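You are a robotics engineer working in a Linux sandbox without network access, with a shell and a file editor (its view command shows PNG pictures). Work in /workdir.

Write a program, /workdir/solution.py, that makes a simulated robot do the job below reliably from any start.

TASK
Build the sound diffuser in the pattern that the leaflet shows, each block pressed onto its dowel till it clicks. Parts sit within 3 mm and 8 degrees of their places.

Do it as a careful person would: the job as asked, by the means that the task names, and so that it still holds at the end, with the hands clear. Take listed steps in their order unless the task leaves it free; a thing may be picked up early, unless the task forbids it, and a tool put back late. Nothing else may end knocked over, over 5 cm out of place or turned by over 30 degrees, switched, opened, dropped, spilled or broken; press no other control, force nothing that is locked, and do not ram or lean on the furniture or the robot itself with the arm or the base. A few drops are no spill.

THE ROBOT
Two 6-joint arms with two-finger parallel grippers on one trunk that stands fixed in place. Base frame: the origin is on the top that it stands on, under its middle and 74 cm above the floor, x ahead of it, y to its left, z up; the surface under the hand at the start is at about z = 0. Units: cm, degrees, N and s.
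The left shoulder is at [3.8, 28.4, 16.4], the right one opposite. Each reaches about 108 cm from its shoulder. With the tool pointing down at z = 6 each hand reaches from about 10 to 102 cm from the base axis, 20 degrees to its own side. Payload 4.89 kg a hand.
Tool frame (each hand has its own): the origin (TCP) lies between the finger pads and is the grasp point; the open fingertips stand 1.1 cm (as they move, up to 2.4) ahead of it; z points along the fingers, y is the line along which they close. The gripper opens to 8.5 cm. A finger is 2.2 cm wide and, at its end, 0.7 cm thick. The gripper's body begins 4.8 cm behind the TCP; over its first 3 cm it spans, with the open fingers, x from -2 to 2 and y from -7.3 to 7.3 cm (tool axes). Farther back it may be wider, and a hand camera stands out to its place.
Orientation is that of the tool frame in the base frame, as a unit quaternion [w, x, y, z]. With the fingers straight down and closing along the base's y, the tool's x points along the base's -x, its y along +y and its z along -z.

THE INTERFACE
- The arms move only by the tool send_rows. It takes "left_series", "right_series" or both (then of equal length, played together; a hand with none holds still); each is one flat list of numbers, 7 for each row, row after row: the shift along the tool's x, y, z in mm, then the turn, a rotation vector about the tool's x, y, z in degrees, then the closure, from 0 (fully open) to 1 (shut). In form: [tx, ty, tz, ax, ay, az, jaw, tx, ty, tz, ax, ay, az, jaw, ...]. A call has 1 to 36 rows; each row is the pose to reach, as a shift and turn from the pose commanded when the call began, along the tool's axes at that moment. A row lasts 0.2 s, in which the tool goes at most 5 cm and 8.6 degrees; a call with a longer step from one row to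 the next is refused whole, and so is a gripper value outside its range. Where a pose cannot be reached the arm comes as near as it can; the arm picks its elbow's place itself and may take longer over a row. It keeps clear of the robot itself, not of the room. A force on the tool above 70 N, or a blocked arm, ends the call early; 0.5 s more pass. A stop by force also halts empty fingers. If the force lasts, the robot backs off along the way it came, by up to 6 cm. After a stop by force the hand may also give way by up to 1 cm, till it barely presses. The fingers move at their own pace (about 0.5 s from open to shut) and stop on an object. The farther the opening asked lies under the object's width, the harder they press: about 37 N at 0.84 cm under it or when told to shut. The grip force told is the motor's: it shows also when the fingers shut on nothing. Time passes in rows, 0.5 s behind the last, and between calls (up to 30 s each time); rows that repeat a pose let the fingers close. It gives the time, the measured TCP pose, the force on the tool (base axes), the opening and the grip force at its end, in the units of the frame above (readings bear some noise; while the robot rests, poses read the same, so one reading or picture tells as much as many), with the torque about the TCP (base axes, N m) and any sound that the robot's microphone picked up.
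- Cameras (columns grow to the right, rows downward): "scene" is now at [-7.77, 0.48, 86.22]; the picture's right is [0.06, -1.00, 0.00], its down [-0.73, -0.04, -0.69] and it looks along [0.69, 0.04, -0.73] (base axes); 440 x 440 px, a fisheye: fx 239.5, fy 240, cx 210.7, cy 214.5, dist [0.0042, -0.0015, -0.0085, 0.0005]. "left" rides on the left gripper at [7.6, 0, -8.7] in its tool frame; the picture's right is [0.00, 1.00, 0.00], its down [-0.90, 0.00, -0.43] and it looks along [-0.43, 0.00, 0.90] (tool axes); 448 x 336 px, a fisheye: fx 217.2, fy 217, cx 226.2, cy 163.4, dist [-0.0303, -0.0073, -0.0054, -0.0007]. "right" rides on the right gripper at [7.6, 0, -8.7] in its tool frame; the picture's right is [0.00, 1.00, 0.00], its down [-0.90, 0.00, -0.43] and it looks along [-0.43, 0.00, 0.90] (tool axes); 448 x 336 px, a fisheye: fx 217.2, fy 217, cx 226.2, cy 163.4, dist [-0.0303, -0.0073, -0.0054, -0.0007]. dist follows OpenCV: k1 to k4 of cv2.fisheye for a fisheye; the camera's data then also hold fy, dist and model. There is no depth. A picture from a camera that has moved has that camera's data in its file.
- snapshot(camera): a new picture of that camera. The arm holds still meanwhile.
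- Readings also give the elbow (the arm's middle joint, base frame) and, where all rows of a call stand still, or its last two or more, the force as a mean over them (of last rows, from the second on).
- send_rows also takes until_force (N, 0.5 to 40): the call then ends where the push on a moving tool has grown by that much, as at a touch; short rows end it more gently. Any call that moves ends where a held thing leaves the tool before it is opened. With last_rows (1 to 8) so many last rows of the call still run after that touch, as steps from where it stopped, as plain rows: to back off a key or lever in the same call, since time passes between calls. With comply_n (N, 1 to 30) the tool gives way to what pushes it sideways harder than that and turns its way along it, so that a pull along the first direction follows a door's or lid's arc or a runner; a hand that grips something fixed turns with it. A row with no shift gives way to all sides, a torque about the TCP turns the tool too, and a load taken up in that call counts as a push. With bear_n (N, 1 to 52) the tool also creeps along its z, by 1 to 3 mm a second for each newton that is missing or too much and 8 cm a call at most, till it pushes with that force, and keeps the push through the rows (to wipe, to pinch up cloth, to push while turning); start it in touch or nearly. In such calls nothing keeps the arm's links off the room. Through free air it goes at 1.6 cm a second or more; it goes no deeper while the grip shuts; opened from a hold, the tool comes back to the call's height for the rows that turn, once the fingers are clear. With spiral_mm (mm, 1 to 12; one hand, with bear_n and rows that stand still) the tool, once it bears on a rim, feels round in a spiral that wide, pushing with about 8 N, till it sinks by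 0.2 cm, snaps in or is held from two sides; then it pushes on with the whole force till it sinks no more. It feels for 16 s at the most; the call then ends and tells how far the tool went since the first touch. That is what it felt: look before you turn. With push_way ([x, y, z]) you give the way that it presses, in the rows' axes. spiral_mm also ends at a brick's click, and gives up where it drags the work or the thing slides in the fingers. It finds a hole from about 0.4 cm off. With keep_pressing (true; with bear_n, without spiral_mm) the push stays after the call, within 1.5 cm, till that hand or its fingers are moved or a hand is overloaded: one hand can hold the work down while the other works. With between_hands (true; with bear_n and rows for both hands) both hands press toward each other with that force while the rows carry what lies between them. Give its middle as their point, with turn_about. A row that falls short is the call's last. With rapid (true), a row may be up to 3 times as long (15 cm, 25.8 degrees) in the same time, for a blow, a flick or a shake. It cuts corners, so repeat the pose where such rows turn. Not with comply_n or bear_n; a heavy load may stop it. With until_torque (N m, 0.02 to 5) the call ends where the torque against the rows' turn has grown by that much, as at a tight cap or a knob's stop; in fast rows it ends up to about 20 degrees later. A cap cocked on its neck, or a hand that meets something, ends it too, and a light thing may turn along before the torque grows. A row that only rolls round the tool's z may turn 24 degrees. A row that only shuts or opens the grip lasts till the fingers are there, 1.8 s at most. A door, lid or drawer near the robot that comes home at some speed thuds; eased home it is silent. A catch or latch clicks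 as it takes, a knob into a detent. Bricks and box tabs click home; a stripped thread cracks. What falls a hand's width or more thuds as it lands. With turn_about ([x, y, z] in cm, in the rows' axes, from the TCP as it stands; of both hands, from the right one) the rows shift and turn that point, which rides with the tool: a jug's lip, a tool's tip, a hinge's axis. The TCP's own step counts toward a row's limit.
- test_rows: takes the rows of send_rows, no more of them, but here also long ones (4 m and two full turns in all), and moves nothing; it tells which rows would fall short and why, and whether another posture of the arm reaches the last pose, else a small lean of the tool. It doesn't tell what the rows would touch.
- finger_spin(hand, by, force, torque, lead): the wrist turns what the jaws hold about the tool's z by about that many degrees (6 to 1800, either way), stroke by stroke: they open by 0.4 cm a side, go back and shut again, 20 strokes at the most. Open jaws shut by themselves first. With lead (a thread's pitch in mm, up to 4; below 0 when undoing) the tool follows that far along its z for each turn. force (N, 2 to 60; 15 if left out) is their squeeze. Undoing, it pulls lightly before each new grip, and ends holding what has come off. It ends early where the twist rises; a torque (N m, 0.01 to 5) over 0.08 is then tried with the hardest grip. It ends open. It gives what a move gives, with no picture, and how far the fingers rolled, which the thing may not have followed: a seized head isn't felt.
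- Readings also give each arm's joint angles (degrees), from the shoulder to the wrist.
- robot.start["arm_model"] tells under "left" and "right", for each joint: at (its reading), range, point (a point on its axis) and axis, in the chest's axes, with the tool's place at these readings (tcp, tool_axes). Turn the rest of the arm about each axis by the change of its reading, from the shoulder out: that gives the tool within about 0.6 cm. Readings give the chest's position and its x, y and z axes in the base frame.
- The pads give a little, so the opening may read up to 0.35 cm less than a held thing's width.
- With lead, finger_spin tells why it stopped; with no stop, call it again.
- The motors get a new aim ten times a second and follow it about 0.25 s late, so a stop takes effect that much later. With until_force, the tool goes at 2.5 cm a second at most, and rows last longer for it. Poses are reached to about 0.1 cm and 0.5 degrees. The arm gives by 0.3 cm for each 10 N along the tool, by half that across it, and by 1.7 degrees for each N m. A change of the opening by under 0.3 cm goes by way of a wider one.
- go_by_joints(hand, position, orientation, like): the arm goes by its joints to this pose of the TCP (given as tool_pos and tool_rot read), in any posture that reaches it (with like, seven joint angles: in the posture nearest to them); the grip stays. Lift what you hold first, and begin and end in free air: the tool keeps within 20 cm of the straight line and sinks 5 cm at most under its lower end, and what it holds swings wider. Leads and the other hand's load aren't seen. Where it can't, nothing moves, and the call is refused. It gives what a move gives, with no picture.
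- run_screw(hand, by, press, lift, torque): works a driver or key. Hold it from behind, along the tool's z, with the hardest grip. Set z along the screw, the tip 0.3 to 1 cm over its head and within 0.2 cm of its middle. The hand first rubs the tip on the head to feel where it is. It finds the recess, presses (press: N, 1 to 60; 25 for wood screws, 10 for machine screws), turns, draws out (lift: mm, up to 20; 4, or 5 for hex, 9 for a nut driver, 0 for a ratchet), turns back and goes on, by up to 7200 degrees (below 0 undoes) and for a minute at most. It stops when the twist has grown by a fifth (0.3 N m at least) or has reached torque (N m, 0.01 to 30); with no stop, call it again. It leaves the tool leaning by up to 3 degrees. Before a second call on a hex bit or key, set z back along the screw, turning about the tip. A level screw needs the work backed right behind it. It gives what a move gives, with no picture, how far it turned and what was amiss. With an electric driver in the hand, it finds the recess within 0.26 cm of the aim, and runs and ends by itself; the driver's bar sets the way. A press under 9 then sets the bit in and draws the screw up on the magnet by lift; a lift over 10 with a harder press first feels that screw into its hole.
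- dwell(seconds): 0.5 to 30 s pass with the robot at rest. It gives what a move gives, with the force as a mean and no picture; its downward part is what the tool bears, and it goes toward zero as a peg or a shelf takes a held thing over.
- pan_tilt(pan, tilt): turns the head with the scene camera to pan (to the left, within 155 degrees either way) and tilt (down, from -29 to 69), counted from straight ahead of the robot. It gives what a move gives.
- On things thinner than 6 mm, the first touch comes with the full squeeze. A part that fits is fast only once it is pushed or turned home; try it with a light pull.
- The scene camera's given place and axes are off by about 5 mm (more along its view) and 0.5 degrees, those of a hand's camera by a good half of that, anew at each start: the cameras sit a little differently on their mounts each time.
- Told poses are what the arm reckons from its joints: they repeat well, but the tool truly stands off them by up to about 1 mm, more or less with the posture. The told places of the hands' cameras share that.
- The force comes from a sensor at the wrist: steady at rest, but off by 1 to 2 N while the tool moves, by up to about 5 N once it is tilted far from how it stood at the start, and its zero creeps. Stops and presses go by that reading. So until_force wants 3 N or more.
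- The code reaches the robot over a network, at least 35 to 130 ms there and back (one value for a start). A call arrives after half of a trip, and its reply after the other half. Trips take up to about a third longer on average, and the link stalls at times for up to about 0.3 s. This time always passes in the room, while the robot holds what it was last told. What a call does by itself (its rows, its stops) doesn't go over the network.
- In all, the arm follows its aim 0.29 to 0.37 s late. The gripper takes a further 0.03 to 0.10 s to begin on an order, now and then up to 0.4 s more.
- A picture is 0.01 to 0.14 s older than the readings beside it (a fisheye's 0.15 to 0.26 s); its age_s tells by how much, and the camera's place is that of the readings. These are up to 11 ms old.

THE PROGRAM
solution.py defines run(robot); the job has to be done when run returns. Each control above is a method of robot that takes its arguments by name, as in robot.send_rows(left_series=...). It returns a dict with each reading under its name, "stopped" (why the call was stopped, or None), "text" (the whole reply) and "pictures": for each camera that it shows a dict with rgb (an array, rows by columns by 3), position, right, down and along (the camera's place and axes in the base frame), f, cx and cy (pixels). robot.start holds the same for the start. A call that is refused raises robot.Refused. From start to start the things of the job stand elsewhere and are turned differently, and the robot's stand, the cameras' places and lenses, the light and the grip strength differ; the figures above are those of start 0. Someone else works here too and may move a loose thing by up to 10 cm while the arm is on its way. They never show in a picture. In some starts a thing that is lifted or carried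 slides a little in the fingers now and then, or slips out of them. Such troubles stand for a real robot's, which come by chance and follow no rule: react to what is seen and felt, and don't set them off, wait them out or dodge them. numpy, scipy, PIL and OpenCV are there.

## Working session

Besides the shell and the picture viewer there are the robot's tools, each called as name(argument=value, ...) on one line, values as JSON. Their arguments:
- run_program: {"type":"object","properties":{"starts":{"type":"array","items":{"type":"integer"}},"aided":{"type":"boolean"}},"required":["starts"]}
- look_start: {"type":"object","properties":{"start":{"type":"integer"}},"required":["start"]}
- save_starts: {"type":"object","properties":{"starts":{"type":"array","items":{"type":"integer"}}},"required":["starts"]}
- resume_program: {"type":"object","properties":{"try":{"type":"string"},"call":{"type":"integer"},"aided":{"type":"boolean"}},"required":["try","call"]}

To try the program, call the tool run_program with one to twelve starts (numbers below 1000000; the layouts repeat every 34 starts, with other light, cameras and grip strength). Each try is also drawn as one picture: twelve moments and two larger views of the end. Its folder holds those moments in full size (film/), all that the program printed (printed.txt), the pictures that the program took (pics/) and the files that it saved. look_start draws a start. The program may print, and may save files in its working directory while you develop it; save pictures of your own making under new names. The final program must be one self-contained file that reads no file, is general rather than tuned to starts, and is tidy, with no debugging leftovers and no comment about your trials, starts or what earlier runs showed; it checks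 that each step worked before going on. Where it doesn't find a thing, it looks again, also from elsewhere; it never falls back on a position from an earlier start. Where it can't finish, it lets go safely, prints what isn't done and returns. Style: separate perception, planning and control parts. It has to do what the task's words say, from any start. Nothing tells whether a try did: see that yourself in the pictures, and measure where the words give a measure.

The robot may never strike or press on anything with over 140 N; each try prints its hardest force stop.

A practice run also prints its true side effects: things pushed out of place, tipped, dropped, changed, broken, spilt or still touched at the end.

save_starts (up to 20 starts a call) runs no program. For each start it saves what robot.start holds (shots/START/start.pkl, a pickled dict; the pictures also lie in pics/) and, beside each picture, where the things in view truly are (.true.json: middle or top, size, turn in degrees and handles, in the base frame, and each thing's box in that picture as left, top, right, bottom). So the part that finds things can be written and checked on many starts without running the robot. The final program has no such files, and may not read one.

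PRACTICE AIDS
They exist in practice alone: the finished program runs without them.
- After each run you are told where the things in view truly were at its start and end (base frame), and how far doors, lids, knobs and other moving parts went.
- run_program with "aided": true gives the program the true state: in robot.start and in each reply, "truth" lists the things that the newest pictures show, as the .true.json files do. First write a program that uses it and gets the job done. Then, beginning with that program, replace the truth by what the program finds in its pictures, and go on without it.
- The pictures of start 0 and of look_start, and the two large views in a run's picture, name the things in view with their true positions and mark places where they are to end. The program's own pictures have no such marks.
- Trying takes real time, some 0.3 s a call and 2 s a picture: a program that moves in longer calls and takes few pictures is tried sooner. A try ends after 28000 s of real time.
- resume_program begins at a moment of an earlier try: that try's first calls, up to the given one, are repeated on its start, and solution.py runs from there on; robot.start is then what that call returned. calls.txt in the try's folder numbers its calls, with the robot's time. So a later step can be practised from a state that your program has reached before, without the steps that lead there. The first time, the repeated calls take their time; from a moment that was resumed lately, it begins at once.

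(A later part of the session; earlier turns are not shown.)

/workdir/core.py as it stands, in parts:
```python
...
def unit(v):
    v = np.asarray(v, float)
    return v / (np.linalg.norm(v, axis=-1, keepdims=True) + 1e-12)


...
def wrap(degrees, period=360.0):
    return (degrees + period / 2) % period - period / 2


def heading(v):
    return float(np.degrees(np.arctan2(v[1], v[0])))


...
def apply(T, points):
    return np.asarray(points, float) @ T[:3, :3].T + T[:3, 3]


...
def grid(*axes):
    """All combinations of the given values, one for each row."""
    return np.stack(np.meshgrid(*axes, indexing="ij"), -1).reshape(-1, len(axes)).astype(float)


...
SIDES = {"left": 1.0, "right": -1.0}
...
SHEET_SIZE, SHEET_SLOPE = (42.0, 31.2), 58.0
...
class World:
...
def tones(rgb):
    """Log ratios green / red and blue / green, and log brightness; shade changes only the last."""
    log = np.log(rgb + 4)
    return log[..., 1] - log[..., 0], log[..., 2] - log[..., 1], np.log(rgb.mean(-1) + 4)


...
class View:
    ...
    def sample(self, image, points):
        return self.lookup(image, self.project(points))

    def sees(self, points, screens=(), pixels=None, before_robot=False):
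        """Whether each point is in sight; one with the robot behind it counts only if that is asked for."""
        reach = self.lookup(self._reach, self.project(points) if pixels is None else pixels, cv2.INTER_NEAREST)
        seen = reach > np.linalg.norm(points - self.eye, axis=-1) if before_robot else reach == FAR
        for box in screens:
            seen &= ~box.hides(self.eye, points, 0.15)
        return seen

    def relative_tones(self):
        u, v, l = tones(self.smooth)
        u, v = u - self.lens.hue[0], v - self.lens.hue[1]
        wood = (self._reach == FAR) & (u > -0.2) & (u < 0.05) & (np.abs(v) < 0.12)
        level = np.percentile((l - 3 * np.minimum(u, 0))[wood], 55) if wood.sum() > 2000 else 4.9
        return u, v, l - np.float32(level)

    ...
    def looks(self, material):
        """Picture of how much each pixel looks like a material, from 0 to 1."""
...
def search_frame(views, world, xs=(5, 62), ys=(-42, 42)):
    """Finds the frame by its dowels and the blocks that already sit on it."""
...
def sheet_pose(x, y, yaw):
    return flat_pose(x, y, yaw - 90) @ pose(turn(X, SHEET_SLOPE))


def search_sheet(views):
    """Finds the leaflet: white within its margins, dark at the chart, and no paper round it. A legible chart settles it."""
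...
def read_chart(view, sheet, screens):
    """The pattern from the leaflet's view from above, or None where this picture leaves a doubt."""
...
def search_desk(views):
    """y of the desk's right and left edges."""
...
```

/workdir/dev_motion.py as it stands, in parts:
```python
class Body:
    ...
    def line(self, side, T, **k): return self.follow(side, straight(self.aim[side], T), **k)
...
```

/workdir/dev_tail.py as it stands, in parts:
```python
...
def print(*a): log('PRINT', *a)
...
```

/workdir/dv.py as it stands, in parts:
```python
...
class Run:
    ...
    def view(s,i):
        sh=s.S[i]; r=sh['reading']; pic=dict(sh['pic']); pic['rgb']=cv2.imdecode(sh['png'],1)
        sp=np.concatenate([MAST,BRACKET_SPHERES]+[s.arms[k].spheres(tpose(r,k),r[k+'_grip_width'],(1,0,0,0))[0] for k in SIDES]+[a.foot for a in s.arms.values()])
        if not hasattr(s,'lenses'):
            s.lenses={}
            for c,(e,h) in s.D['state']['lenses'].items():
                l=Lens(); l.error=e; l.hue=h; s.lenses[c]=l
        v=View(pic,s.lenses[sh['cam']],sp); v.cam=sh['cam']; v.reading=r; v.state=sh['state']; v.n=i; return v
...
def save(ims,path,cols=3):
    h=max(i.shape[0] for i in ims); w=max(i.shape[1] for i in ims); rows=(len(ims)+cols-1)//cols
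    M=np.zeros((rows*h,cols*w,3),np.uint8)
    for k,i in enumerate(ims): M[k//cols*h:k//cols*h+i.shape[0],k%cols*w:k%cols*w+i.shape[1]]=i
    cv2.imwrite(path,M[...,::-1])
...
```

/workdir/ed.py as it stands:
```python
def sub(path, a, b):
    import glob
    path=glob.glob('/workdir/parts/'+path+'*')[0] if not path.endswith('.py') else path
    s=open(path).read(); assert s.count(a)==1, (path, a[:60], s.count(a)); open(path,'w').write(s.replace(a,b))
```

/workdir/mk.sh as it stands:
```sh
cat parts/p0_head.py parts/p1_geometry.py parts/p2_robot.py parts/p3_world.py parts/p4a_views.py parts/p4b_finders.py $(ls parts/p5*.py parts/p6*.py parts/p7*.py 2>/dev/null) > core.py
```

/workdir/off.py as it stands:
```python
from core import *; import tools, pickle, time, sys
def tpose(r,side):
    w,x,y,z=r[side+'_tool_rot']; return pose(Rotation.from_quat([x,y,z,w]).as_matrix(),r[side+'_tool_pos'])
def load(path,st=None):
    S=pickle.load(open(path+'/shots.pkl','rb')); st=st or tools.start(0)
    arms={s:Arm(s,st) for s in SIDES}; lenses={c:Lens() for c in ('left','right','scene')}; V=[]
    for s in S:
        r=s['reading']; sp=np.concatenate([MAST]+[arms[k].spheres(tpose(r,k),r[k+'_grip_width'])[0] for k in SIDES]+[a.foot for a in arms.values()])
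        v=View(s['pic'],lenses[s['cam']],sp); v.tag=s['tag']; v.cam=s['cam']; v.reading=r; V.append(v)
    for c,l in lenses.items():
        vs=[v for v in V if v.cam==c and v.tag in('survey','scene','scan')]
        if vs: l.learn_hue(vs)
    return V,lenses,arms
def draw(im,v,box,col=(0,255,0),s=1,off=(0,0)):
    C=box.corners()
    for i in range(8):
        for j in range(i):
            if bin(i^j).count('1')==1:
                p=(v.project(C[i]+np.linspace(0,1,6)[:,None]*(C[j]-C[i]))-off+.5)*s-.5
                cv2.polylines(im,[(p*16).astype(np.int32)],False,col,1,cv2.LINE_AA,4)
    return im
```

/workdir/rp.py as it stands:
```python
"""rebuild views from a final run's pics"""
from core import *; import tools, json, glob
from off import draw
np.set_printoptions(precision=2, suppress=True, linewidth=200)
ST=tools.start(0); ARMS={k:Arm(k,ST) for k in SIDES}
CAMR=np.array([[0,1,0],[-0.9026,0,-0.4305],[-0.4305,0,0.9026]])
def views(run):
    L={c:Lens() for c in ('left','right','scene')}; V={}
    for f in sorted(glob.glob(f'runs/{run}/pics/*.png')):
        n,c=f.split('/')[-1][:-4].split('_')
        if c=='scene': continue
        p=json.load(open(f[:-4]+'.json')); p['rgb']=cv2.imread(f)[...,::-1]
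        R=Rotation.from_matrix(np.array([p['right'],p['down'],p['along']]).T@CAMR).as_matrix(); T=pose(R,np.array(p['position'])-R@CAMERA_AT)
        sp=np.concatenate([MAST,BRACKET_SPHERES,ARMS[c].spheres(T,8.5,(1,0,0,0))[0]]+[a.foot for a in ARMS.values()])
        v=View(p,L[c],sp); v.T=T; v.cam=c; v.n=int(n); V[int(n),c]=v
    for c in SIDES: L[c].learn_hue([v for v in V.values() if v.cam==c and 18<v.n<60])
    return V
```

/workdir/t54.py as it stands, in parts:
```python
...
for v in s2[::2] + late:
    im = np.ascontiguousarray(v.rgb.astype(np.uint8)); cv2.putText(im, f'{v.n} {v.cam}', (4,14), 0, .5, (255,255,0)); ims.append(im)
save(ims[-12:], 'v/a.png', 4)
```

```bash
cd /workdir; cat > scan.py <<'E'
import glob, cv2, numpy as np, re, sys
from core import tones
rows={}
for f in glob.glob('shots/*/pics/000_*.png')+glob.glob('runs/*/pics/000_*.png'):
    n=int(re.search(r'(?:shots/|start)(\d+)',f).group(1)); c=f.split('_')[-1][:-4]
    if (n,c) in rows: continue
    im=cv2.imread(f)[...,::-1].astype(np.float32); h,w=im.shape[:2]
    yy,xx=np.mgrid[:h,:w]; m=(np.hypot(yy-h/2,xx-w/2)<190)&(im.mean(-1)>60)
    u,v,l=tones(cv2.GaussianBlur(im,(0,0),1)); g=im[...,1]
    hp=g-cv2.GaussianBlur(g,(0,0),1.0); mp=cv2.GaussianBlur(g,(0,0),1.0)-cv2.GaussianBlur(g,(0,0),3)
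    rows[n,c]=(np.median(u[m]),np.median(v[m]),np.percentile(im.mean(-1)[np.hypot(yy-h/2,xx-w/2)<190],80),np.median(np.abs(hp[m])),np.percentile(np.abs(hp[m]),98)/np.percentile(np.abs(mp[m]),98),(im[m].max(-1)>250).mean())
tried={int(d.split('start')[1]) for d in glob.glob('runs/*start*')}
K=[k for k in rows if k[1]!='scene']; A=np.array([rows[k] for k in K]); print(len(K))
for j,name in enumerate(['u','v','bright','noise','sharp','sat']):
    o=np.argsort(A[:,j]); f=lambda i: f"{K[i][0]}{K[i][1][0]}{'' if K[i][0] in tried else '*'}:{A[i,j]:.2f}"
    print(name, f'med {np.median(A[:,j]):.2f} |', *map(f,o[:6]), '|', *map(f,o[-6:]))
E
python3 scan.py
```

```text
532
u med -0.18 | 613r:-0.40 432l*:-0.33 726l*:-0.31 126r*:-0.29 173l:-0.29 121r:-0.27 | 47r:-0.07 733r*:-0.06 709r*:-0.06 296l*:-0.06 60l:-0.05 70l*:-0.05
v med -0.30 | 432l*:-0.42 705r*:-0.42 622r:-0.41 23l:-0.41 123l:-0.41 705l*:-0.40 | 296l*:-0.14 58l:-0.14 131l:-0.14 70l*:-0.13 60l:-0.12 330l:-0.09
bright med 140.33 | 167r:83.00 70r*:83.00 3r:89.67 724l*:89.67 156r:90.33 124l:95.67 | 180r:199.33 166r:200.33 58l:201.33 138r:208.00 35r*:213.67 140r*:220.33
noise med 1.20 | 733r*:0.68 140r*:0.70 79r*:0.71 705l*:0.71 364r*:0.71 412r*:0.72 | 47r:1.90 101l:1.91 60l:1.92 100l:1.93 610l:1.98 165l:2.05
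sharp med 0.57 | 100r:0.35 70r*:0.35 105r:0.36 4r:0.36 97r:0.37 364r*:0.37 | 707r*:0.84 15r:0.84 703l*:0.84 194l*:0.85 738l*:0.89 58l:0.96
sat med 0.00 | 727l*:0.00 98r:0.00 183r:0.00 183l:0.00 166l:0.00 723r*:0.00 | 613r:0.16 25r:0.19 180r:0.20 707r*:0.25 138r:0.26 140r*:0.27
```

```bash
cd /workdir; python3 - <<'E'
from ed import sub
sub('p1', '''def wrap(degrees, period=360.0):
    return (degrees + period / 2) % period - period / 2


''', '')
E
grep -n "wrap(" dev_tail.py parts/* | head -3; sh mk.sh; cp core.py solution.py; python3 -m py_compile solution.py && md5sum solution.py; rm -rf parts_043; cp -r parts parts_043
```

```text
a434064c9d3dd8e4a8e983f8ce3e1645  solution.py
```

run_program(starts=[613,432,726,70,140,35,707,296,733,724,705,126])

```text
start 613: the program ran to its end; ended at 786 s after 386 calls; force stops 0; side effects: none; picture: runs/045_start613/film.png
truly, at the start (base frame, cm): diffuser frame middle [23.7, -7.4, 1.6], turned 41.0 degrees; diffuser block middle [32.6, 26.9, 2.6], turned 60.0 degrees; diffuser block middle [37.8, -35.2, 2.6], turned 1.0 degrees; diffuser block middle [26.9, 38.3, 2.1], turned -3.0 degrees; diffuser block middle [40.1, 27.2, 5.1], turned 56.0 degrees; diffuser block middle [26.6, 19.7, 5.1], turned -175.0 degrees; diffuser block middle [29.5, -27.0, 3.9], turned 31.0 degrees; diffuser block middle [45.4, 2.5, 2.3], turned 3.0 degrees; diffuser block middle [42.6, -27.2, 6.4], turned 131.0 degrees; diffuser block middle [19.5, 14.0, 6.4], turned -95.0 degrees; diffuser block middle [44.6, -39.7, 6.4], turned 125.0 degrees; diffuser leaflet middle [62.5, -10.6, 13.3], turned -91.0 degrees; block board middle [33.5, 22.5, 0.6], turned -90.0 degrees; block board middle [32.9, -38.8,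 0.6], turned -92.0 degrees
truly, at the end (base frame, cm): diffuser frame middle [23.6, -7.4, 1.6], turned 40.0 degrees; diffuser block middle [22.3, -16.7, 3.5], turned 41.0 degrees; diffuser block middle [23.4, -3.5, 3.5], turned 131.0 degrees; diffuser block middle [22.8, -10.1, 3.5], turned -140.0 degrees; diffuser block middle [29.5, -10.6, 4.8], turned -49.0 degrees; diffuser block middle [27.0, -0.4, 6.0], turned -49.0 degrees; diffuser block middle [26.4, -7.1, 6.0], turned 40.0 degrees; diffuser block middle [25.9, -13.7, 6.0], turned 130.0 degrees; diffuser block middle [30.0, -4.0, 4.8], turned -49.0 degrees; diffuser block middle [16.2, -9.6, 4.8], turned -49.0 degrees; diffuser block middle [19.8, -6.5, 7.3], turned -139.0 degrees; diffuser block middle [19.3, -13.2, 7.3], turned -139.0 degrees; diffuser block middle [33.0, -7.6, 7.3], turned 131.0 degrees
truly, parts that move: film viewer take-up reel turns from 0 (shut) to 360 (open) degrees: 0 at the start, 0 to 0 on the way, 0 at the end
Trying again: the orange block wasn't grasped
All twelve blocks have clicked home.

start 432: the program ran to its end; ended at 821 s after 407 calls; force stops 0; side effects: none; picture: runs/045_start432/film.png
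truly, at the start (base frame, cm): diffuser frame middle [40.5, 3.7, 1.6], turned 103.0 degrees; diffuser block middle [30.8, 52.7, 2.3], turned 29.0 degrees; diffuser block middle [22.8, 6.3, 1.5], turned -180.0 degrees; diffuser block middle [38.7, 24.7, 2.6], turned -168.0 degrees; diffuser block middle [22.8, -18.0, 3.9], turned 96.0 degrees; diffuser block middle [19.0, 42.7, 4.0], turned 7.0 degrees; diffuser block middle [36.3, -14.2, 5.1], turned 18.0 degrees; diffuser block middle [44.0, 57.5, 2.3], turned -107.0 degrees; diffuser block middle [35.8, -25.9, 3.9], turned -118.0 degrees; diffuser block middle [51.9, 46.9, 3.9], turned 133.0 degrees; diffuser block middle [21.5, -1.3, 5.3], turned 139.0 degrees; diffuser block middle [28.6, 43.6, 6.4], turned 126.0 degrees; diffuser block middle [17.0, -35.0, 5.3], turned 99.0 degrees; diffuser leaflet middle [66.0, 2.9, 13.3], turned -91.0 degrees; block board middle [38.5, 37.5, 0.6], turned -90.0 degrees; block board middle [34.6, -26.8, 0.6], turned -85.0 degrees
truly, at the end (base frame, cm): diffuser frame middle [40.6, 3.8, 1.6], turned 103.0 degrees; diffuser block middle [37.0, 5.4, 3.5], turned -168.0 degrees; diffuser block middle [42.6, 1.8, 3.5], turned -167.0 degrees; diffuser block middle [48.3, -1.7, 3.5], turned 103.0 degrees; diffuser block middle [46.2, 7.5, 4.8], turned 103.0 degrees; diffuser block middle [36.0, 9.9, 6.0], turned 13.0 degrees; diffuser block middle [47.2, 2.9, 6.0], turned 13.0 degrees; diffuser block middle [41.6, 6.4, 6.0], turned 103.0 degrees; diffuser block middle [40.6, 11.0, 4.8], turned 13.0 degrees; diffuser block middle [39.1, -3.8, 4.8], turned 103.0 degrees; diffuser block middle [38.1, 0.8, 7.3], turned 103.0 degrees; diffuser block middle [45.1, 12.0, 7.3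], turned 103.0 degrees; diffuser block middle [43.7, -2.7, 7.3], turned -167.0 degrees
truly, parts that move: film viewer take-up reel turns from 0 (shut) to 360 (open) degrees: 0 at the start, 0 to 0 on the way, 0 at the end
Trying again: the cream block isn't where it was
The block at (0, 2) has popped off its catch.
Trying again: the left hand didn't arrive: None
Trying again: the left hand didn't arrive: None
Trying again: the left hand didn't arrive: stopped in row 7 (left hand): the held thing left the tool; the commanded pose is now the measured one
The blue block has slipped out of the left hand.
All twelve blocks have clicked home.

start 726: the program ran to its end; ended at 675 s after 326 calls; force stops 0; side effects: none; picture: runs/045_start726/film.png
truly, at the start (base frame, cm): diffuser frame middle [36.6, -4.4, 1.6], turned -174.0 degrees; diffuser block middle [13.6, 10.7, 1.5], turned 41.0 degrees; diffuser block middle [45.6, -43.4, 2.6], turned 0.0 degrees; diffuser block middle [24.6, 43.5, 2.1], turned -4.0 degrees; diffuser block middle [30.1, -35.0, 3.9], turned 115.0 degrees; diffuser block middle [21.8, 10.8, 4.6], turned 137.0 degrees; diffuser block middle [33.1, -50.7, 2.3], turned 128.0 degrees; diffuser block middle [36.7, 35.1, 5.1], turned 82.0 degrees; diffuser block middle [18.4, -32.3, 3.9], turned 99.0 degrees; diffuser block middle [25.1, 35.0, 3.9], turned 100.0 degrees; diffuser block middle [22.8, -21.1, 6.4], turned -138.0 degrees; diffuser block middle [51.8, 26.2, 5.3], turned -1.0 degrees; diffuser block middle [42.0, -22.4, 6.4], turned 124.0 degrees; diffuser leaflet middle [61.4, -1.2, 13.3], turned -92.0 degrees; block board middle [33.5, 27.5, 0.6], turned -90.0 degrees; block board middle [32.0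, -31.8, 0.6], turned -87.0 degrees
truly, at the end (base frame, cm): diffuser frame middle [36.5, -4.2, 1.6], turned -174.0 degrees; diffuser block middle [42.9, 2.7, 3.5], turned 6.0 degrees; diffuser block middle [34.5, -7.5, 3.5], turned 6.0 degrees; diffuser block middle [38.7, -2.4, 3.5], turned 5.0 degrees; diffuser block middle [29.3, -3.3, 4.8], turned 5.0 degrees; diffuser block middle [29.8, -8.0, 6.0], turned -175.0 degrees; diffuser block middle [34.0, -2.8, 6.0], turned -84.0 degrees; diffuser block middle [38.2, 2.3, 6.0], turned 5.0 degrees; diffuser block middle [33.6, 1.8, 4.8], turned 5.0 degrees; diffuser block middle [43.8, -6.6, 4.8], turned 5.0 degrees; diffuser block middle [43.4, -1.9, 7.3], turned 5.0 degrees; diffuser block middle [28.9, 1.4, 7.3], turned -175.0 degrees; diffuser block middle [39.1, -7.1, 7.3], turned -174.0 degrees
truly, parts that move: film viewer take-up reel turns from 0 (shut) to 360 (open) degrees: 0 at the start, 0 to 0 on the way, 0 at the end
All twelve blocks have clicked home.

start 70: the program ran to its end; ended at 833 s after 411 calls; force stops 0; side effects: none; picture: runs/045_start70/film.png
truly, at the start (base frame, cm): diffuser frame middle [34.1, -6.8, 1.6], turned 0.0 degrees; diffuser block middle [47.6, 26.1, 2.6], turned -78.0 degrees; diffuser block middle [53.3, -44.5, 1.5], turned 17.0 degrees; diffuser block middle [41.9, 10.9, 2.6], turned -50.0 degrees; diffuser block middle [14.7, -56.4, 2.3], turned 48.0 degrees; diffuser block middle [32.0, 23.6, 5.1], turned 178.0 degrees; diffuser block middle [27.4, -26.1, 5.1], turned 5.0 degrees; diffuser block middle [28.1, 3.5, 3.5], turned 179.0 degrees; diffuser block middle [31.3, -49.5, 3.9], turned -90.0 degrees; diffuser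 block middle [16.8, 6.4, 3.3], turned -14.0 degrees; diffuser block middle [20.2, -37.1, 6.4], turned -175.0 degrees; diffuser block middle [42.5, 36.0, 6.4], turned -6.0 degrees; diffuser block middle [44.8, -51.9, 6.4], turned -121.0 degrees; diffuser leaflet middle [61.4, -9.9, 13.3], turned -88.0 degrees; block board middle [33.5, -38.5, 0.6], turned -90.0 degrees; block board middle [33.5, 22.5, 0.6], turned -90.0 degrees
truly, at the end (base frame, cm): diffuser frame middle [33.9, -6.9, 1.6], turned -1.0 degrees; diffuser block middle [36.3, -3.8, 3.5], turned -90.0 degrees; diffuser block middle [26.8, -13.1, 3.5], turned 90.0 degrees; diffuser block middle [31.5, -8.4, 3.5], turned -91.0 degrees; diffuser block middle [36.2, -13.2, 4.8], turned 180.0 degrees; diffuser block middle [41.0, -3.8, 6.0], turned 179.0 degrees; diffuser block middle [31.5, -13.1, 6.0], turned 180.0 degrees; diffuser block middle [36.2, -8.5, 6.0], turned 179.0 degrees; diffuser block middle [40.9, -8.5, 4.8], turned 0.0 degrees; diffuser block middle [26.9, -3.7, 4.8], turned 89.0 degrees; diffuser block middle [31.6, -3.7, 7.3], turned -90.0 degrees; diffuser block middle [26.8, -8.4, 7.3], turned 180.0 degrees; diffuser block middle [40.9, -13.2, 7.3], turned -91.0 degrees
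truly, parts that move: film viewer take-up reel turns from 0 (shut) to 360 (open) degrees: 0 at the start, 0 to 0 on the way, 0 at the end
Trying again: the cream block wasn't grasped
All twelve blocks have clicked home.

start 140: the program ran to its end; ended at 842 s after 398 calls; force stops 0; side effects: none; picture: runs/045_start140/film.png
truly, at the start (base frame, cm): diffuser frame middle [30.3, -8.2, 1.6], turned -169.0 degrees; diffuser block middle [35.2, 14.2, 2.6], turned 143.0 degrees; diffuser block middle [23.3, -34.6, 2.6], turned 145.0 degrees; diffuser block middle [52.0, 24.8, 2.6], turned 94.0 degrees; diffuser block middle [24.1, -45.6, 3.9], turned -32.0 degrees; diffuser block middle [16.1, 18.6, 2.3], turned 19.0 degrees; diffuser block middle [40.7, -56.7, 5.1], turned 175.0 degrees; diffuser block middle [45.4, 25.6, 5.1], turned -76.0 degrees; diffuser block middle [56.7, -41.8, 3.2], turned 99.0 degrees; diffuser block middle [48.3, 16.1, 3.9], turned 123.0 degrees; diffuser block middle [39.7, -38.8, 6.4], turned -14.0 degrees; diffuser block middle [37.4, 43.5, 2.3], turned 36.0 degrees; diffuser block middle [45.1, -65.6, 2.3], turned -119.0 degrees; film viewer plug middle [19.7, -78.5, 21.5], turned 90.0 degrees; film viewer take-up reel middle [31.2, -87.9, 26.0], turned to 0.0 degrees (shut 0.0, open 360.0); film viewer middle [32.0, -103.0, 22.0], turned 90.0 degrees
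truly, at the end (base frame, cm): diffuser frame middle [29.9, -8.3, 1.6], turned -169.0 degrees; diffuser block middle [28.2, -11.8, 3.5], turned 11.0 degrees; diffuser block middle [35.6, -0.8, 3.5], turned -79.0 degrees; diffuser block middle [31.9, -6.3, 3.5], turned 101.0 degrees; diffuser block middle [37.4, -10.0, 4.8], turned 101.0 degrees; diffuser block middle [27.3, -7.2, 6.0], turned -169.0 degrees; diffuser block middle [23.6, -12.7, 6.0], turned -169.0 degrees; diffuser block middle [31.0, -1.7, 6.0], turned -79.0 degrees; diffuser block middle [26.4, -2.6, 4.8], turned -79.0 degrees; diffuser block middle [22.7, -8.1, 4.8], turned 11.0 degrees; diffuser block middle [36.5, -5.4, 7.3], turned 11.0 degrees; diffuser block middle [32.8, -10.9, 7.3], turned -79.0 degrees; diffuser block middle [21.8, -3.5, 7.3], turned -79.0 degrees
truly, parts that move: film viewer take-up reel turns from 0 (shut) to 360 (open) degrees: 0 at the start, 0 to 0 on the way, 0 at the end; gear table second top drawer slides from 0 (shut) to 400 (open) mm: 0 at the start, 0 to 0 on the way, 0 at the end
All twelve blocks have clicked home.

start 35: the program ran to its end; ended at 158 s after 117 calls; force stops 0; side effects: none; picture: runs/045_start35/film.png
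truly, at the start (base frame, cm): diffuser frame middle [23.7, -7.4, 1.6], turned 41.0 degrees; diffuser block middle [32.6, 26.9, 2.6], turned 60.0 degrees; diffuser block middle [37.8, -35.2, 2.6], turned 1.0 degrees; diffuser block middle [26.9, 38.3, 2.1], turned -3.0 degrees; diffuser block middle [40.1, 27.2, 5.1], turned 56.0 degrees; diffuser block middle [26.6, 19.7, 5.1], turned -175.0 degrees; diffuser block middle [29.5, -27.0, 3.9], turned 31.0 degrees; diffuser block middle [45.4, 2.5, 2.3], turned 3.0 degrees; diffuser block middle [42.6, -27.2, 6.4], turned 131.0 degrees; diffuser block middle [19.5, 14.0, 6.4], turned -95.0 degrees; diffuser block middle [44.6, -39.7, 6.4], turned 125.0 degrees; diffuser leaflet middle [62.5, -10.6, 13.3], turned -91.0 degrees; block board middle [32.9, -38.8, 0.6], turned -92.0 degrees; block board middle [33.5, 22.5, 0.6], turned -90.0 degrees
truly, at the end (base frame, cm): diffuser frame middle [23.7, -7.4, 1.6], turned 41.0 degrees; diffuser block middle [32.6, 26.9, 2.6], turned 60.0 degrees; diffuser block middle [37.8, -35.2, 2.6], turned 1.0 degrees; diffuser block middle [26.9, 38.3, 2.1], turned -3.0 degrees; diffuser block middle [17.1, -47.3, 3.9], turned 153.0 degrees; diffuser block middle [40.1, 27.2, 5.1], turned 56.0 degrees; diffuser block middle [12.1, -30.4, 2.3], turned 59.0 degrees; diffuser block middle [26.6, 19.7, 5.1], turned -175.0 degrees; diffuser block middle [29.5, -27.0, 3.9], turned 31.0 degrees; diffuser block middle [45.4, 2.5, 2.3], turned 3.0 degrees; diffuser block middle [42.6, -27.2, 6.4], turned 131.0 degrees; diffuser block middle [19.5, 14.0, 6.4], turned -95.0 degrees; diffuser block middle [44.6, -39.7, 6.4], turned 125.0 degrees
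truly, parts that move: film viewer take-up reel turns from 0 (shut) to 360 (open) degrees: 0 at the start, 0 to 0 on the way, 0 at the end
Stopping: the frame or the leaflet isn't to be seen
Not done: the dowels at (row, column) [(0, 0), (0, 1), (0, 2), (0, 3), (1, 0), (1, 1), (1, 2), (1, 3), (2, 0), (2, 1), (2, 2), (2, 3)] have no block.

start 707: the program ran to its end; ended at 790 s after 384 calls; force stops 0; side effects: none; picture: runs/045_start707/film.png
truly, at the start (base frame, cm): diffuser frame middle [28.4, -3.6, 1.6], turned 72.0 degrees; diffuser block middle [28.2, 42.9, 2.2], turned 175.0 degrees; diffuser block middle [45.9, -3.1, 1.5], turned -149.0 degrees; diffuser block middle [30.3, 17.3, 2.6], turned -175.0 degrees; diffuser block middle [55.7, -51.7, 2.3], turned -155.0 degrees; diffuser block middle [40.2, 38.0, 5.1], turned 152.0 degrees; diffuser block middle [34.2, -45.7, 5.1], turned -3.0 degrees; diffuser block middle [48.3, 20.3, 5.1], turned 129.0 degrees; diffuser block middle [50.1, -16.1, 2.8], turned -96.0 degrees; diffuser block middle [52.5, 36.5, 3.9], turned 174.0 degrees; diffuser block middle [43.2, -25.8, 6.4], turned 29.0 degrees; diffuser block middle [13.8, 30.6, 2.3], turned -68.0 degrees; diffuser block middle [23.6, -42.3, 6.4], turned 85.0 degrees; diffuser leaflet middle [66.8, -9.9, 13.3], turned -90.0 degrees; block board middle [38.5, 27.5, 0.6], turned -90.0 degrees; block board middle [38.5, -33.5, 0.6], turned -90.0 degrees
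truly, at the end (base frame, cm): diffuser frame middle [28.3, -3.7, 1.6], turned 72.0 degrees; diffuser block middle [32.2, -12.3, 3.5], turned 72.0 degrees; diffuser block middle [26.1, -0.5, 3.5], turned -108.0 degrees; diffuser block middle [29.1, -6.4, 3.5], turned 162.0 degrees; diffuser block middle [23.2, -9.4, 4.8], turned -108.0 degrees; diffuser block middle [33.6, -7.8, 6.0], turned -18.0 degrees; diffuser block middle [27.5, 4.0, 6.0], turned 72.0 degrees; diffuser block middle [30.6, -1.9, 6.0], turned 72.0 degrees; diffuser block middle [32.0, 2.6, 4.8], turned -108.0 degrees; diffuser block middle [35.0, -3.3, 4.8], turned 72.0 degrees; diffuser block middle [36.5, 1.1, 7.3], turned 72.0 degrees; diffuser block middle [27.7, -10.9, 7.3], turned -18.0 degrees; diffuser block middle [24.7, -5.0, 7.3], turned -108.0 degrees
truly, parts that move: film viewer take-up reel turns from 0 (shut) to 360 (open) degrees: 0 at the start, 0 to 0 on the way, 0 at the end; gear table second top drawer slides from 0 (shut) to 400 (open) mm: 0 at the start, 0 to 0 on the way, 0 at the end
The orange block has slipped out of the right hand.
Trying again: the right hand didn't arrive: stopped in row 3 (right hand): the held thing left the tool; the commanded pose is now the measured one
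Trying again: the right hand didn't arrive: stopped in row 3 (right hand): the held thing left the tool; the commanded pose is now the measured one
The black block has slipped out of the right hand.
All twelve blocks have clicked home.

start 296: the program ran to its end; ended at 902 s after 468 calls; force stops 0; side effects: none; picture: runs/045_start296/film.png
truly, at the start (base frame, cm): diffuser frame middle [40.5, 3.7, 1.6], turned 103.0 degrees; diffuser block middle [30.8, 52.7, 2.3], turned 29.0 degrees; diffuser block middle [22.8, 6.3, 1.5], turned -180.0 degrees; diffuser block middle [38.7, 24.7, 2.6], turned -168.0 degrees; diffuser block middle [22.8, -18.0, 3.9], turned 96.0 degrees; diffuser block middle [19.0, 42.7, 4.0], turned 7.0 degrees; diffuser block middle [36.3, -14.2, 5.1], turned 18.0 degrees; diffuser block middle [44.0, 57.5, 2.3], turned -107.0 degrees; diffuser block middle [35.8, -25.9, 3.9], turned -118.0 degrees; diffuser block middle [51.9, 46.9, 3.9], turned 133.0 degrees; diffuser block middle [21.5, -1.3, 5.3], turned 139.0 degrees; diffuser block middle [28.6, 43.6, 6.4], turned 126.0 degrees; diffuser block middle [17.0, -35.0, 5.3], turned 99.0 degrees; diffuser leaflet middle [66.0, 2.9, 13.3], turned -91.0 degrees; block board middle [34.6, -26.8, 0.6], turned -85.0 degrees; return box leaflet middle [41.9, 100.0, 13.3], turned -90.0 degrees
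truly, at the end (base frame, cm): diffuser frame middle [40.4, 3.7, 1.6], turned 103.0 degrees; diffuser block middle [36.8, 5.3, 3.5], turned -167.0 degrees; diffuser block middle [48.1, -1.7, 3.5], turned -167.0 degrees; diffuser block middle [38.9, -3.8, 4.8], turned 13.0 degrees; diffuser block middle [35.8, 9.9, 6.0], turned 13.0 degrees; diffuser block middle [47.1, 2.8, 6.0], turned -77.0 degrees; diffuser block middle [41.4, 6.4, 6.0], turned 103.0 degrees; diffuser block middle [46.0, 7.4, 4.8], turned 13.0 degrees; diffuser block middle [40.4, 11.0, 4.8], turned -167.0 degrees; diffuser block middle [43.5, -2.8, 7.3], turned 13.0 degrees; diffuser block middle [45.0, 12.0, 7.3], turned 103.0 degrees; diffuser block middle [37.9, 0.8, 7.3], turned -77.0 degrees
truly, parts that move: film viewer take-up reel turns from 0 (shut) to 360 (open) degrees: 0 at the start, 0 to 0 on the way, 0 at the end
Trying again: the left hand didn't arrive: stopped in row 15 (left hand): the held thing left the tool; the commanded pose is now the measured one
The orange block has slipped out of the left hand.
Trying again: the left hand didn't arrive: stopped in row 7 (left hand): the held thing left the tool; the commanded pose is now the measured one
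The orange block has slipped out of the left hand.
Trying again: the left hand didn't arrive: stopped in row 7 (left hand): the held thing left the tool; the commanded pose is now the measured one
The orange block has slipped out of the left hand.
Trying again: the left hand didn't arrive: stopped in row 17 (left hand): the held thing left the tool; the commanded pose is now the measured one
The orange block has slipped out of the left hand.
Trying again: the spot isn't as it looked
Trying again: the left hand didn't arrive: stopped in row 16 (left hand): the held thing left the tool; the commanded pose is now the measured one
The black block has slipped out of the left hand.
All twelve blocks have clicked home.

start 733: the program ran to its end; ended at 648 s after 325 calls; force stops 0; side effects: none; picture: runs/045_start733/film.png
truly, at the start (base frame, cm): diffuser frame middle [28.9, -4.2, 1.6], turned 25.0 degrees; diffuser block middle [19.3, 14.5, 1.5], turned -158.0 degrees; diffuser block middle [23.0, -24.0, 2.6], turned -118.0 degrees; diffuser block middle [56.5, 31.9, 2.1], turned -56.0 degrees; diffuser block middle [32.5, -42.0, 3.9], turned 91.0 degrees; diffuser block middle [39.3, 14.0, 5.1], turned -143.0 degrees; diffuser block middle [28.1, -33.0, 5.1], turned -53.0 degrees; diffuser block middle [49.0, 19.4, 5.1], turned 36.0 degrees; diffuser block middle [39.6, -51.1, 3.3], turned -76.0 degrees; diffuser block middle [37.8, 41.4, 3.9], turned -150.0 degrees; diffuser block middle [45.5, -31.7, 6.4], turned -10.0 degrees; diffuser block middle [29.9, 48.0, 2.3], turned -12.0 degrees; diffuser block middle [43.4, -40.5, 6.4], turned 35.0 degrees; diffuser leaflet middle [66.8, -7.5, 13.3], turned -88.0 degrees; block board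 middle [37.0, -34.6, 0.6], turned -90.0 degrees; block board middle [38.5, 27.5, 0.6], turned -90.0 degrees
truly, at the end (base frame, cm): diffuser frame middle [28.8, -4.2, 1.6], turned 26.0 degrees; diffuser block middle [25.1, -12.9, 3.5], turned 116.0 degrees; diffuser block middle [27.4, -6.7, 3.5], turned -154.0 degrees; diffuser block middle [29.6, -0.4, 3.5], turned -64.0 degrees; diffuser block middle [21.1, -4.5, 4.8], turned -154.0 degrees; diffuser block middle [33.8, 1.6, 6.0], turned -64.0 degrees; diffuser block middle [29.4, -10.9, 6.0], turned -64.0 degrees; diffuser block middle [31.6, -4.6, 6.0], turned 25.0 degrees; diffuser block middle [33.6, -8.9, 4.8], turned 26.0 degrees; diffuser block middle [35.8, -2.6, 4.8], turned -155.0 degrees; diffuser block middle [37.9, -6.9, 7.3], turned -65.0 degrees; diffuser block middle [23.1, -8.7, 7.3], turned 116.0 degrees; diffuser block middle [25.3, -2.4, 7.3], turned 115.0 degrees
truly, parts that move: film viewer take-up reel turns from 0 (shut) to 360 (open) degrees: 0 at the start, 0 to 0 on the way, 0 at the end
All twelve blocks have clicked home.

start 724: the program ran to its end; ended at 686 s after 339 calls; force stops 0; side effects: none; picture: runs/045_start724/film.png
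truly, at the start (base frame, cm): diffuser frame middle [41.3, 7.0, 1.6], turned -78.0 degrees; diffuser block middle [27.8, 32.4, 2.6], turned 116.0 degrees; diffuser block middle [32.2, -37.0, 2.4], turned -138.0 degrees; diffuser block middle [21.5, 17.9, 1.5], turned -101.0 degrees; diffuser block middle [37.5, -15.2, 3.9], turned -53.0 degrees; diffuser block middle [55.5, 32.0, 4.1], turned -104.0 degrees; diffuser block middle [28.3, -20.5, 5.1], turned 108.0 degrees; diffuser block middle [45.5, 25.1, 5.1], turned 80.0 degrees; diffuser block middle [28.2, -11.5, 3.9], turned 39.0 degrees; diffuser block middle [37.2, 39.8, 3.9], turned 180.0 degrees; diffuser block middle [36.7, -22.9, 6.4], turned 179.0 degrees; diffuser block middle [37.5, 26.2, 6.4], turned 50.0 degrees; diffuser block middle [51.5, -31.0, 6.4], turned -110.0 degrees; diffuser leaflet middle [67.8, 16.7, 13.3], turned -90.0 degrees; block board middle [35.9, 39.0, 0.6], turned -98.0 degrees; block board middle [36.9, -22.1, 0.6], turned -90.0 degrees
truly, at the end (base frame, cm): diffuser frame middle [41.0, 7.1, 1.6], turned -78.0 degrees; diffuser block middle [44.5, 5.4, 3.5], turned 101.0 degrees; diffuser block middle [33.4, 12.7, 3.5], turned 101.0 degrees; diffuser block middle [39.0, 9.1, 3.5], turned -79.0 degrees; diffuser block middle [35.3, 3.5, 4.8], turned 12.0 degrees; diffuser block middle [39.9, 4.5, 6.0], turned -168.0 degrees; diffuser block middle [34.4, 8.1, 6.0], turned -169.0 degrees; diffuser block middle [45.4, 0.8, 6.0], turned 101.0 degrees; diffuser block middle [40.8, -0.1, 4.8], turned 11.0 degrees; diffuser block middle [42.6, 14.6, 4.8], turned -168.0 degrees; diffuser block middle [43.6, 10.0, 7.3], turned -78.0 degrees; diffuser block middle [38.0,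 13.7, 7.3], turned 101.0 degrees; diffuser block middle [36.2, -1.1, 7.3], turned -169.0 degrees
truly, parts that move: film viewer take-up reel turns from 0 (shut) to 360 (open) degrees: 0 at the start, 0 to 0 on the way, 0 at the end
Trying again: the frame wasn't where it had been
Trying again: the blue block wasn't grasped
All twelve blocks have clicked home.

start 705: the program ran to its end; ended at 1045 s after 480 calls; force stops 0; side effects: none; picture: runs/045_start705/film.png
truly, at the start (base frame, cm): diffuser frame middle [34.2, 1.6, 1.6], turned 169.0 degrees; diffuser block middle [55.3, 28.4, 2.2], turned -57.0 degrees; diffuser block middle [19.3, -36.0, 1.5], turned 2.0 degrees; diffuser block middle [26.2, 18.3, 2.6], turned 34.0 degrees; diffuser block middle [57.0, -44.2, 3.3], turned -145.0 degrees; diffuser block middle [41.2, 26.7, 5.1], turned -115.0 degrees; diffuser block middle [50.5, -13.1, 2.3], turned -117.0 degrees; diffuser block middle [56.3, 41.1, 4.5], turned 46.0 degrees; diffuser block middle [43.4, -27.6, 3.9], turned -44.0 degrees; diffuser block middle [19.4, 29.5, 3.3], turned -130.0 degrees; diffuser block middle [20.1, -17.5, 5.3], turned -139.0 degrees; diffuser block middle [46.2, 52.4, 2.3], turned -25.0 degrees; diffuser block middle [14.1, -26.5, 2.3], turned -33.0 degrees; diffuser leaflet middle [66.5, -12.3, 13.3], turned -87.0 degrees; block board middle [38.5, -33.5, 0.6], turned -90.0 degrees; block board middle [37.7, 30.0, 0.6], turned -89.0 degrees
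truly, at the end (base frame, cm): diffuser frame middle [34.2, 1.7, 1.6], turned 168.0 degrees; diffuser block middle [42.4, 6.4, 3.5], turned -101.0 degrees; diffuser block middle [31.3, -0.9, 3.5], turned 168.0 degrees; diffuser block middle [36.8, 2.7, 3.5], turned -12.0 degrees; diffuser block middle [33.1, 8.3, 4.8], turned 169.0 degrees; diffuser block middle [37.7, 7.3, 6.0], turned -102.0 degrees; diffuser block middle [32.2, 3.7, 6.0], turned 168.0 degrees; diffuser block middle [26.7, 0.0, 6.0], turned -12.0 degrees; diffuser block middle [27.6, 4.6, 4.8], turned -12.0 degrees; diffuser block middle [40.5, -2.8, 4.8], turned 79.0 degrees; diffuser block middle [41.4, 1.8, 7.3], turned 78.0 degrees; diffuser block middle [35.9, -1.9, 7.3], turned -102.0 degrees; diffuser block middle [28.5, 9.2, 7.3], turned 168.0 degrees
truly, parts that move: film viewer take-up reel turns from 0 (shut) to 360 (open) degrees: 0 at the start, 0 to 0 on the way, 0 at the end
Trying again: the cream block wasn't grasped
Trying again: the cream block wasn't grasped
Trying again: the cream block wasn't grasped
Trying again: the cream block wasn't grasped
All twelve blocks have clicked home.

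start 126: the program ran to its end; ended at 904 s after 461 calls; force stops 0; side effects: none; picture: runs/045_start126/film.png
truly, at the start (base frame, cm): diffuser frame middle [40.5, 3.7, 1.6], turned 103.0 degrees; diffuser block middle [30.8, 52.7, 2.3], turned 29.0 degrees; diffuser block middle [22.8, 6.3, 1.5], turned -180.0 degrees; diffuser block middle [38.7, 24.7, 2.6], turned -168.0 degrees; diffuser block middle [22.8, -18.0, 3.9], turned 96.0 degrees; diffuser block middle [19.0, 42.7, 4.0], turned 7.0 degrees; diffuser block middle [36.3, -14.2, 5.1], turned 18.0 degrees; diffuser block middle [44.0, 57.5, 2.3], turned -107.0 degrees; diffuser block middle [35.8, -25.9, 3.9], turned -118.0 degrees; diffuser block middle [51.9, 46.9, 3.9], turned 133.0 degrees; diffuser block middle [21.5, -1.3, 5.3], turned 139.0 degrees; diffuser block middle [28.6, 43.6, 6.4], turned 126.0 degrees; block board middle [38.5, 37.5, 0.6], turned -90.0 degrees; diffuser leaflet middle [66.0, 2.9, 13.3], turned -91.0 degrees; block board middle [34.6, -26.8, 0.6], turned -85.0 degrees
truly, at the end (base frame, cm): diffuser frame middle [40.4, 3.7, 1.6], turned 103.0 degrees; diffuser block middle [36.8, 5.3, 3.5], turned -167.0 degrees; diffuser block middle [42.4, 1.8, 3.5], turned -168.0 degrees; diffuser block middle [48.1, -1.8, 3.5], turned 103.0 degrees; diffuser block middle [38.9, -3.9, 4.8], turned 13.0 degrees; diffuser block middle [41.4, 6.4, 6.0], turned 103.0 degrees; diffuser block middle [47.0, 2.8, 6.0], turned -77.0 degrees; diffuser block middle [35.8, 9.9, 6.0], turned 12.0 degrees; diffuser block middle [46.0, 7.4, 4.8], turned 13.0 degrees; diffuser block middle [40.3, 10.9, 4.8], turned -167.0 degrees; diffuser block middle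 [44.9, 12.0, 7.3], turned -167.0 degrees; diffuser block middle [37.9, 0.7, 7.3], turned 103.0 degrees; diffuser block middle [43.5, -2.8, 7.3], turned -167.0 degrees; film viewer take-up reel middle [31.2, -67.9, 26.0], turned to 0.0 degrees (shut 0.0, open 360.0)
truly, parts that move: film viewer take-up reel turns from 0 (shut) to 360 (open) degrees: 0 at the start, 0 to 0 on the way, 0 at the end
Trying again: the left hand didn't arrive: stopped in row 7 (left hand): the held thing left the tool; the commanded pose is now the measured one
The blue block has slipped out of the left hand.
Trying again: the left hand didn't arrive: stopped in row 7 (left hand): the held thing left the tool; the commanded pose is now the measured one
The blue block has slipped out of the left hand.
Trying again: the left hand didn't arrive: stopped in row 7 (left hand): the held thing left the tool; the commanded pose is now the measured one
The black block has slipped out of the left hand.
All twelve blocks have clicked home.
```

```bash
cd /workdir; cat > t62.py <<'E'
from rp import *
from dv import save
import core, inspect
V = views('045_start35')
vs = [v for v in V.values() if v.n > 18]
print([v.n for v in vs])
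for c in SIDES: print(c, [v for v in vs if v.cam==c][0].lens.hue)
width, length = SHEET_SIZE
side, rising = width / 2, np.linspace(1, length - 1, 8)
white = np.concatenate([grid([-side + 0.8, side - 0.8], rising, [0]), grid(np.linspace(-19, 19, 9), [0.7, 13.6], [0])])
sh0 = sheet_pose(52.6,-10.5,-1)
for k in range(3):
    s = vs[16*k:16*k+16]
    sh = search_sheet(s); print('sheet', None if sh is None else (sh[:3,3], heading(sh[:3,0])), 'desk', search_desk(s))
    w = World(); w.desk = search_desk(s); w.sheet = sh
    f = search_frame(s, w); print('frame', f.T[:3,3], f.support, 'reads', [int(read_chart(v, sh0, []) is not None) for v in s])
for v in vs[:16]:
    P = apply(sh0, white); ok = v.sees(P) & ((v.eye - P) @ sh0[:3,2] > 10)
    if ok.sum() < 10: continue
    u, vv, l = v.relative_tones()
    print(v.n, v.cam, np.array([np.median(v.sample(x.astype(np.float32), P)[ok]) for x in (u, vv, l, u+vv, v.looks('paper'))]), np.median(v.sample(v.smooth,P)[ok],0))
ims = []
for v in [vs[i] for i in (0,5,6,7,8,13,14,15)]:
    im = np.ascontiguousarray(v.rgb.astype(np.uint8)); cv2.putText(im, f'{v.n} {v.cam}', (4,14), 0, .5, (255,255,0)); ims.append(im)
save(ims, 'v/a.png', 4)
E
python3 t62.py; ls runs/045_start296/film runs/045_start296/pics | tail -30 | tr '\n' ' '
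```

```text
[20, 22, 24, 27, 29, 31, 34, 36, 40, 43, 45, 47, 50, 52, 54, 57, 62, 65, 67, 69, 72, 74, 76, 79, 83, 85, 87, 90, 92, 94, 97, 99, 103, 105, 108, 110, 112, 115, 117, 119, 123, 125, 127, 130, 132, 134, 137, 139]
left (-0.17852449417114258, -0.3249187469482422)
right (-0.16009187698364258, -0.3238811492919922)
sheet None desk (np.float64(-68.5), np.float64(52.5))
frame [25.14 -9.15 -0.  ] 0.4666704093880323 reads [0, 0, 0, 0, 0, 0, 0, 0, 0, 0, 0, 0, 1, 0, 1, 1]
sheet None desk (np.float64(-68.5), np.float64(52.5))
frame [24.44 -8.8  -0.  ] 0.5645318100578819 reads [0, 0, 0, 0, 0, 0, 0, 0, 0, 1, 1, 1, 0, 0, 0, 0]
sheet (array([52.8, -9.7,  0. ]), -92.99999999990699) desk (np.float64(-68.0), np.float64(53.0))
frame [24.51 -8.78 -0.  ] 0.5380152673155475 reads [0, 0, 0, 0, 0, 0, 0, 0, 0, 1, 1, 1, 1, 1, 1, 1]
20 left [ 0.03  0.09 -0.23  0.11  0.47] [180.49 155.74 121.83]
27 left [ 0.01  0.09 -0.2   0.11  0.37] [188.29 159.36 125.34]
29 left [ 0.01  0.09 -0.25  0.09  0.26] [175.21 147.33 112.05]
31 left [-0.    0.07 -0.26  0.07  0.14] [166.88 136.64  98.31]
34 left [ 0.01  0.07 -0.32  0.08  0.17] [170.46 142.22 111.31]
36 left [ 0.01  0.09 -0.22  0.1   0.32] [188.79 158.81 122.97]
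40 right [ 0.01  0.08 -0.38  0.1   0.05] [151.72 131.   101.71]
47 right [ 0.01  0.08 -0.35  0.09  0.2 ] [144.56 123.09  96.22]
50 right [ 0.01  0.07 -0.34  0.08  0.15] [160.13 137.4  107.17]
52 right [-0.    0.08 -0.14  0.08  0.11] [183.37 152.28 103.82]
54 right [ 0.01  0.09 -0.21  0.09  0.26] [182.42 154.69 113.84]
57 right [ 0.02  0.08 -0.22  0.1   0.34] [171.65 147.9  116.57]
424_left.json 424_left.png 434_left.json 434_left.png 440_left.json 440_left.png 442_left.json 442_left.png 453_left.json 453_left.png 459_left.json 459_left.png 462_left.json 462_left.png 473_left.json 473_left.png 480_left.json 480_left.png 488_right.json 488_right.png 491_right.json 491_right.png 496_right.json 496_right.png 498_right.json 498_right.png 504_right.json 504_right.png 507_right.json 507_right.png 
```

View /workdir/v/a.png

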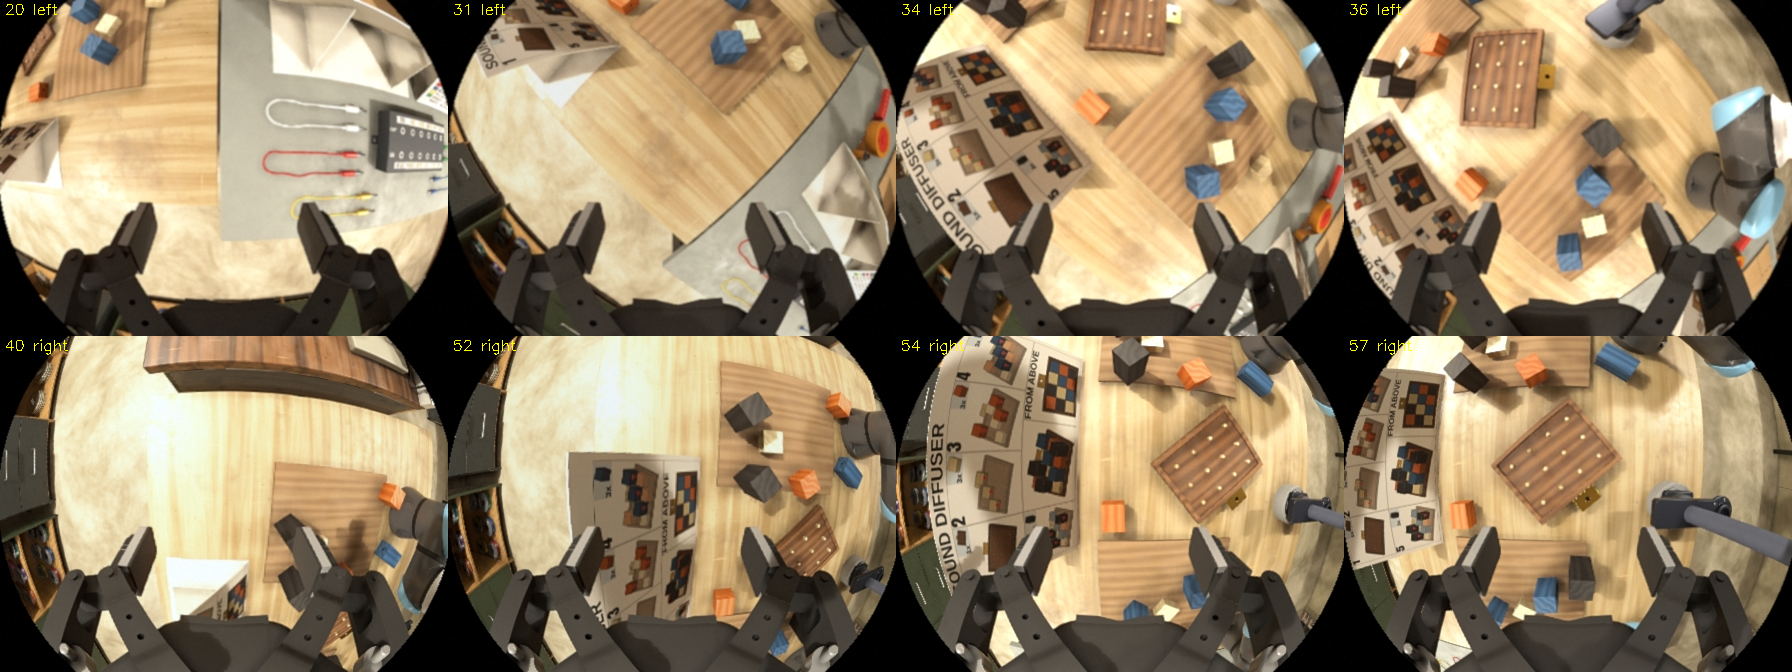

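```bash
cd /workdir; cat > t63.py <<'E'
from rp import *
import dv
xs, ys = np.arange(-24, 24, 0.1), np.arange(-2, 34, 0.1)
P0 = grid(xs, ys, [0]).reshape(len(xs), len(ys), 3).transpose(1, 0, 2)[::-1]
ims = []; acc = 0; cnt = 0
for d in sorted(glob.glob('runs/03[5-8]*/dev.pkl')):
    R = dv.Run(d.split('/')[1]); sh = R.D['state']['sheet']
    vs = [R.view(i) for i in range(5, 24)]; P = apply(sh, P0)
    vs = [v for v in vs if v.cam != 'scene']
    v = max(vs, key=lambda v: v.sees(P[::10, ::10]).mean() * max(0, unit(v.eye - P[180, 240]) @ sh[:3, 2]) ** .5)
    ok = v.sees(P); im = v.sample(v.rgb, P) * ok[..., None]
    l = v.sample(v.relative_tones()[2], P); l = l - np.percentile(l[ok], 70)
    acc = acc + l * ok; cnt = cnt + ok
    if len(ims) < 5: ims.append(np.ascontiguousarray(im.astype(np.uint8)))
M = acc / np.maximum(cnt, 1); np.save('sheetM.npy', M)
im = np.ascontiguousarray(np.repeat(np.clip(220 * np.exp(M), 0, 255)[..., None], 3, -1).astype(np.uint8))
for x in range(-20, 21, 5): cv2.putText(im, str(x), (int((x + 24) * 10) - 6, 356), 0, .35, (255, 0, 0)); cv2.line(im, (int((x + 24) * 10), 336), (int((x + 24) * 10), 344), (255, 0, 0))
for y in range(0, 34, 5): cv2.putText(im, str(y), (2, int((34 - y) * 10) + 4), 0, .35, (255, 0, 0)); cv2.line(im, (20, int((34 - y) * 10)), (30, int((34 - y) * 10)), (255, 0, 0))
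dv.save(ims + [im], 'v/a.png', 3)
E
timeout 570 python3 t63.py
```

```text
(no output)
```

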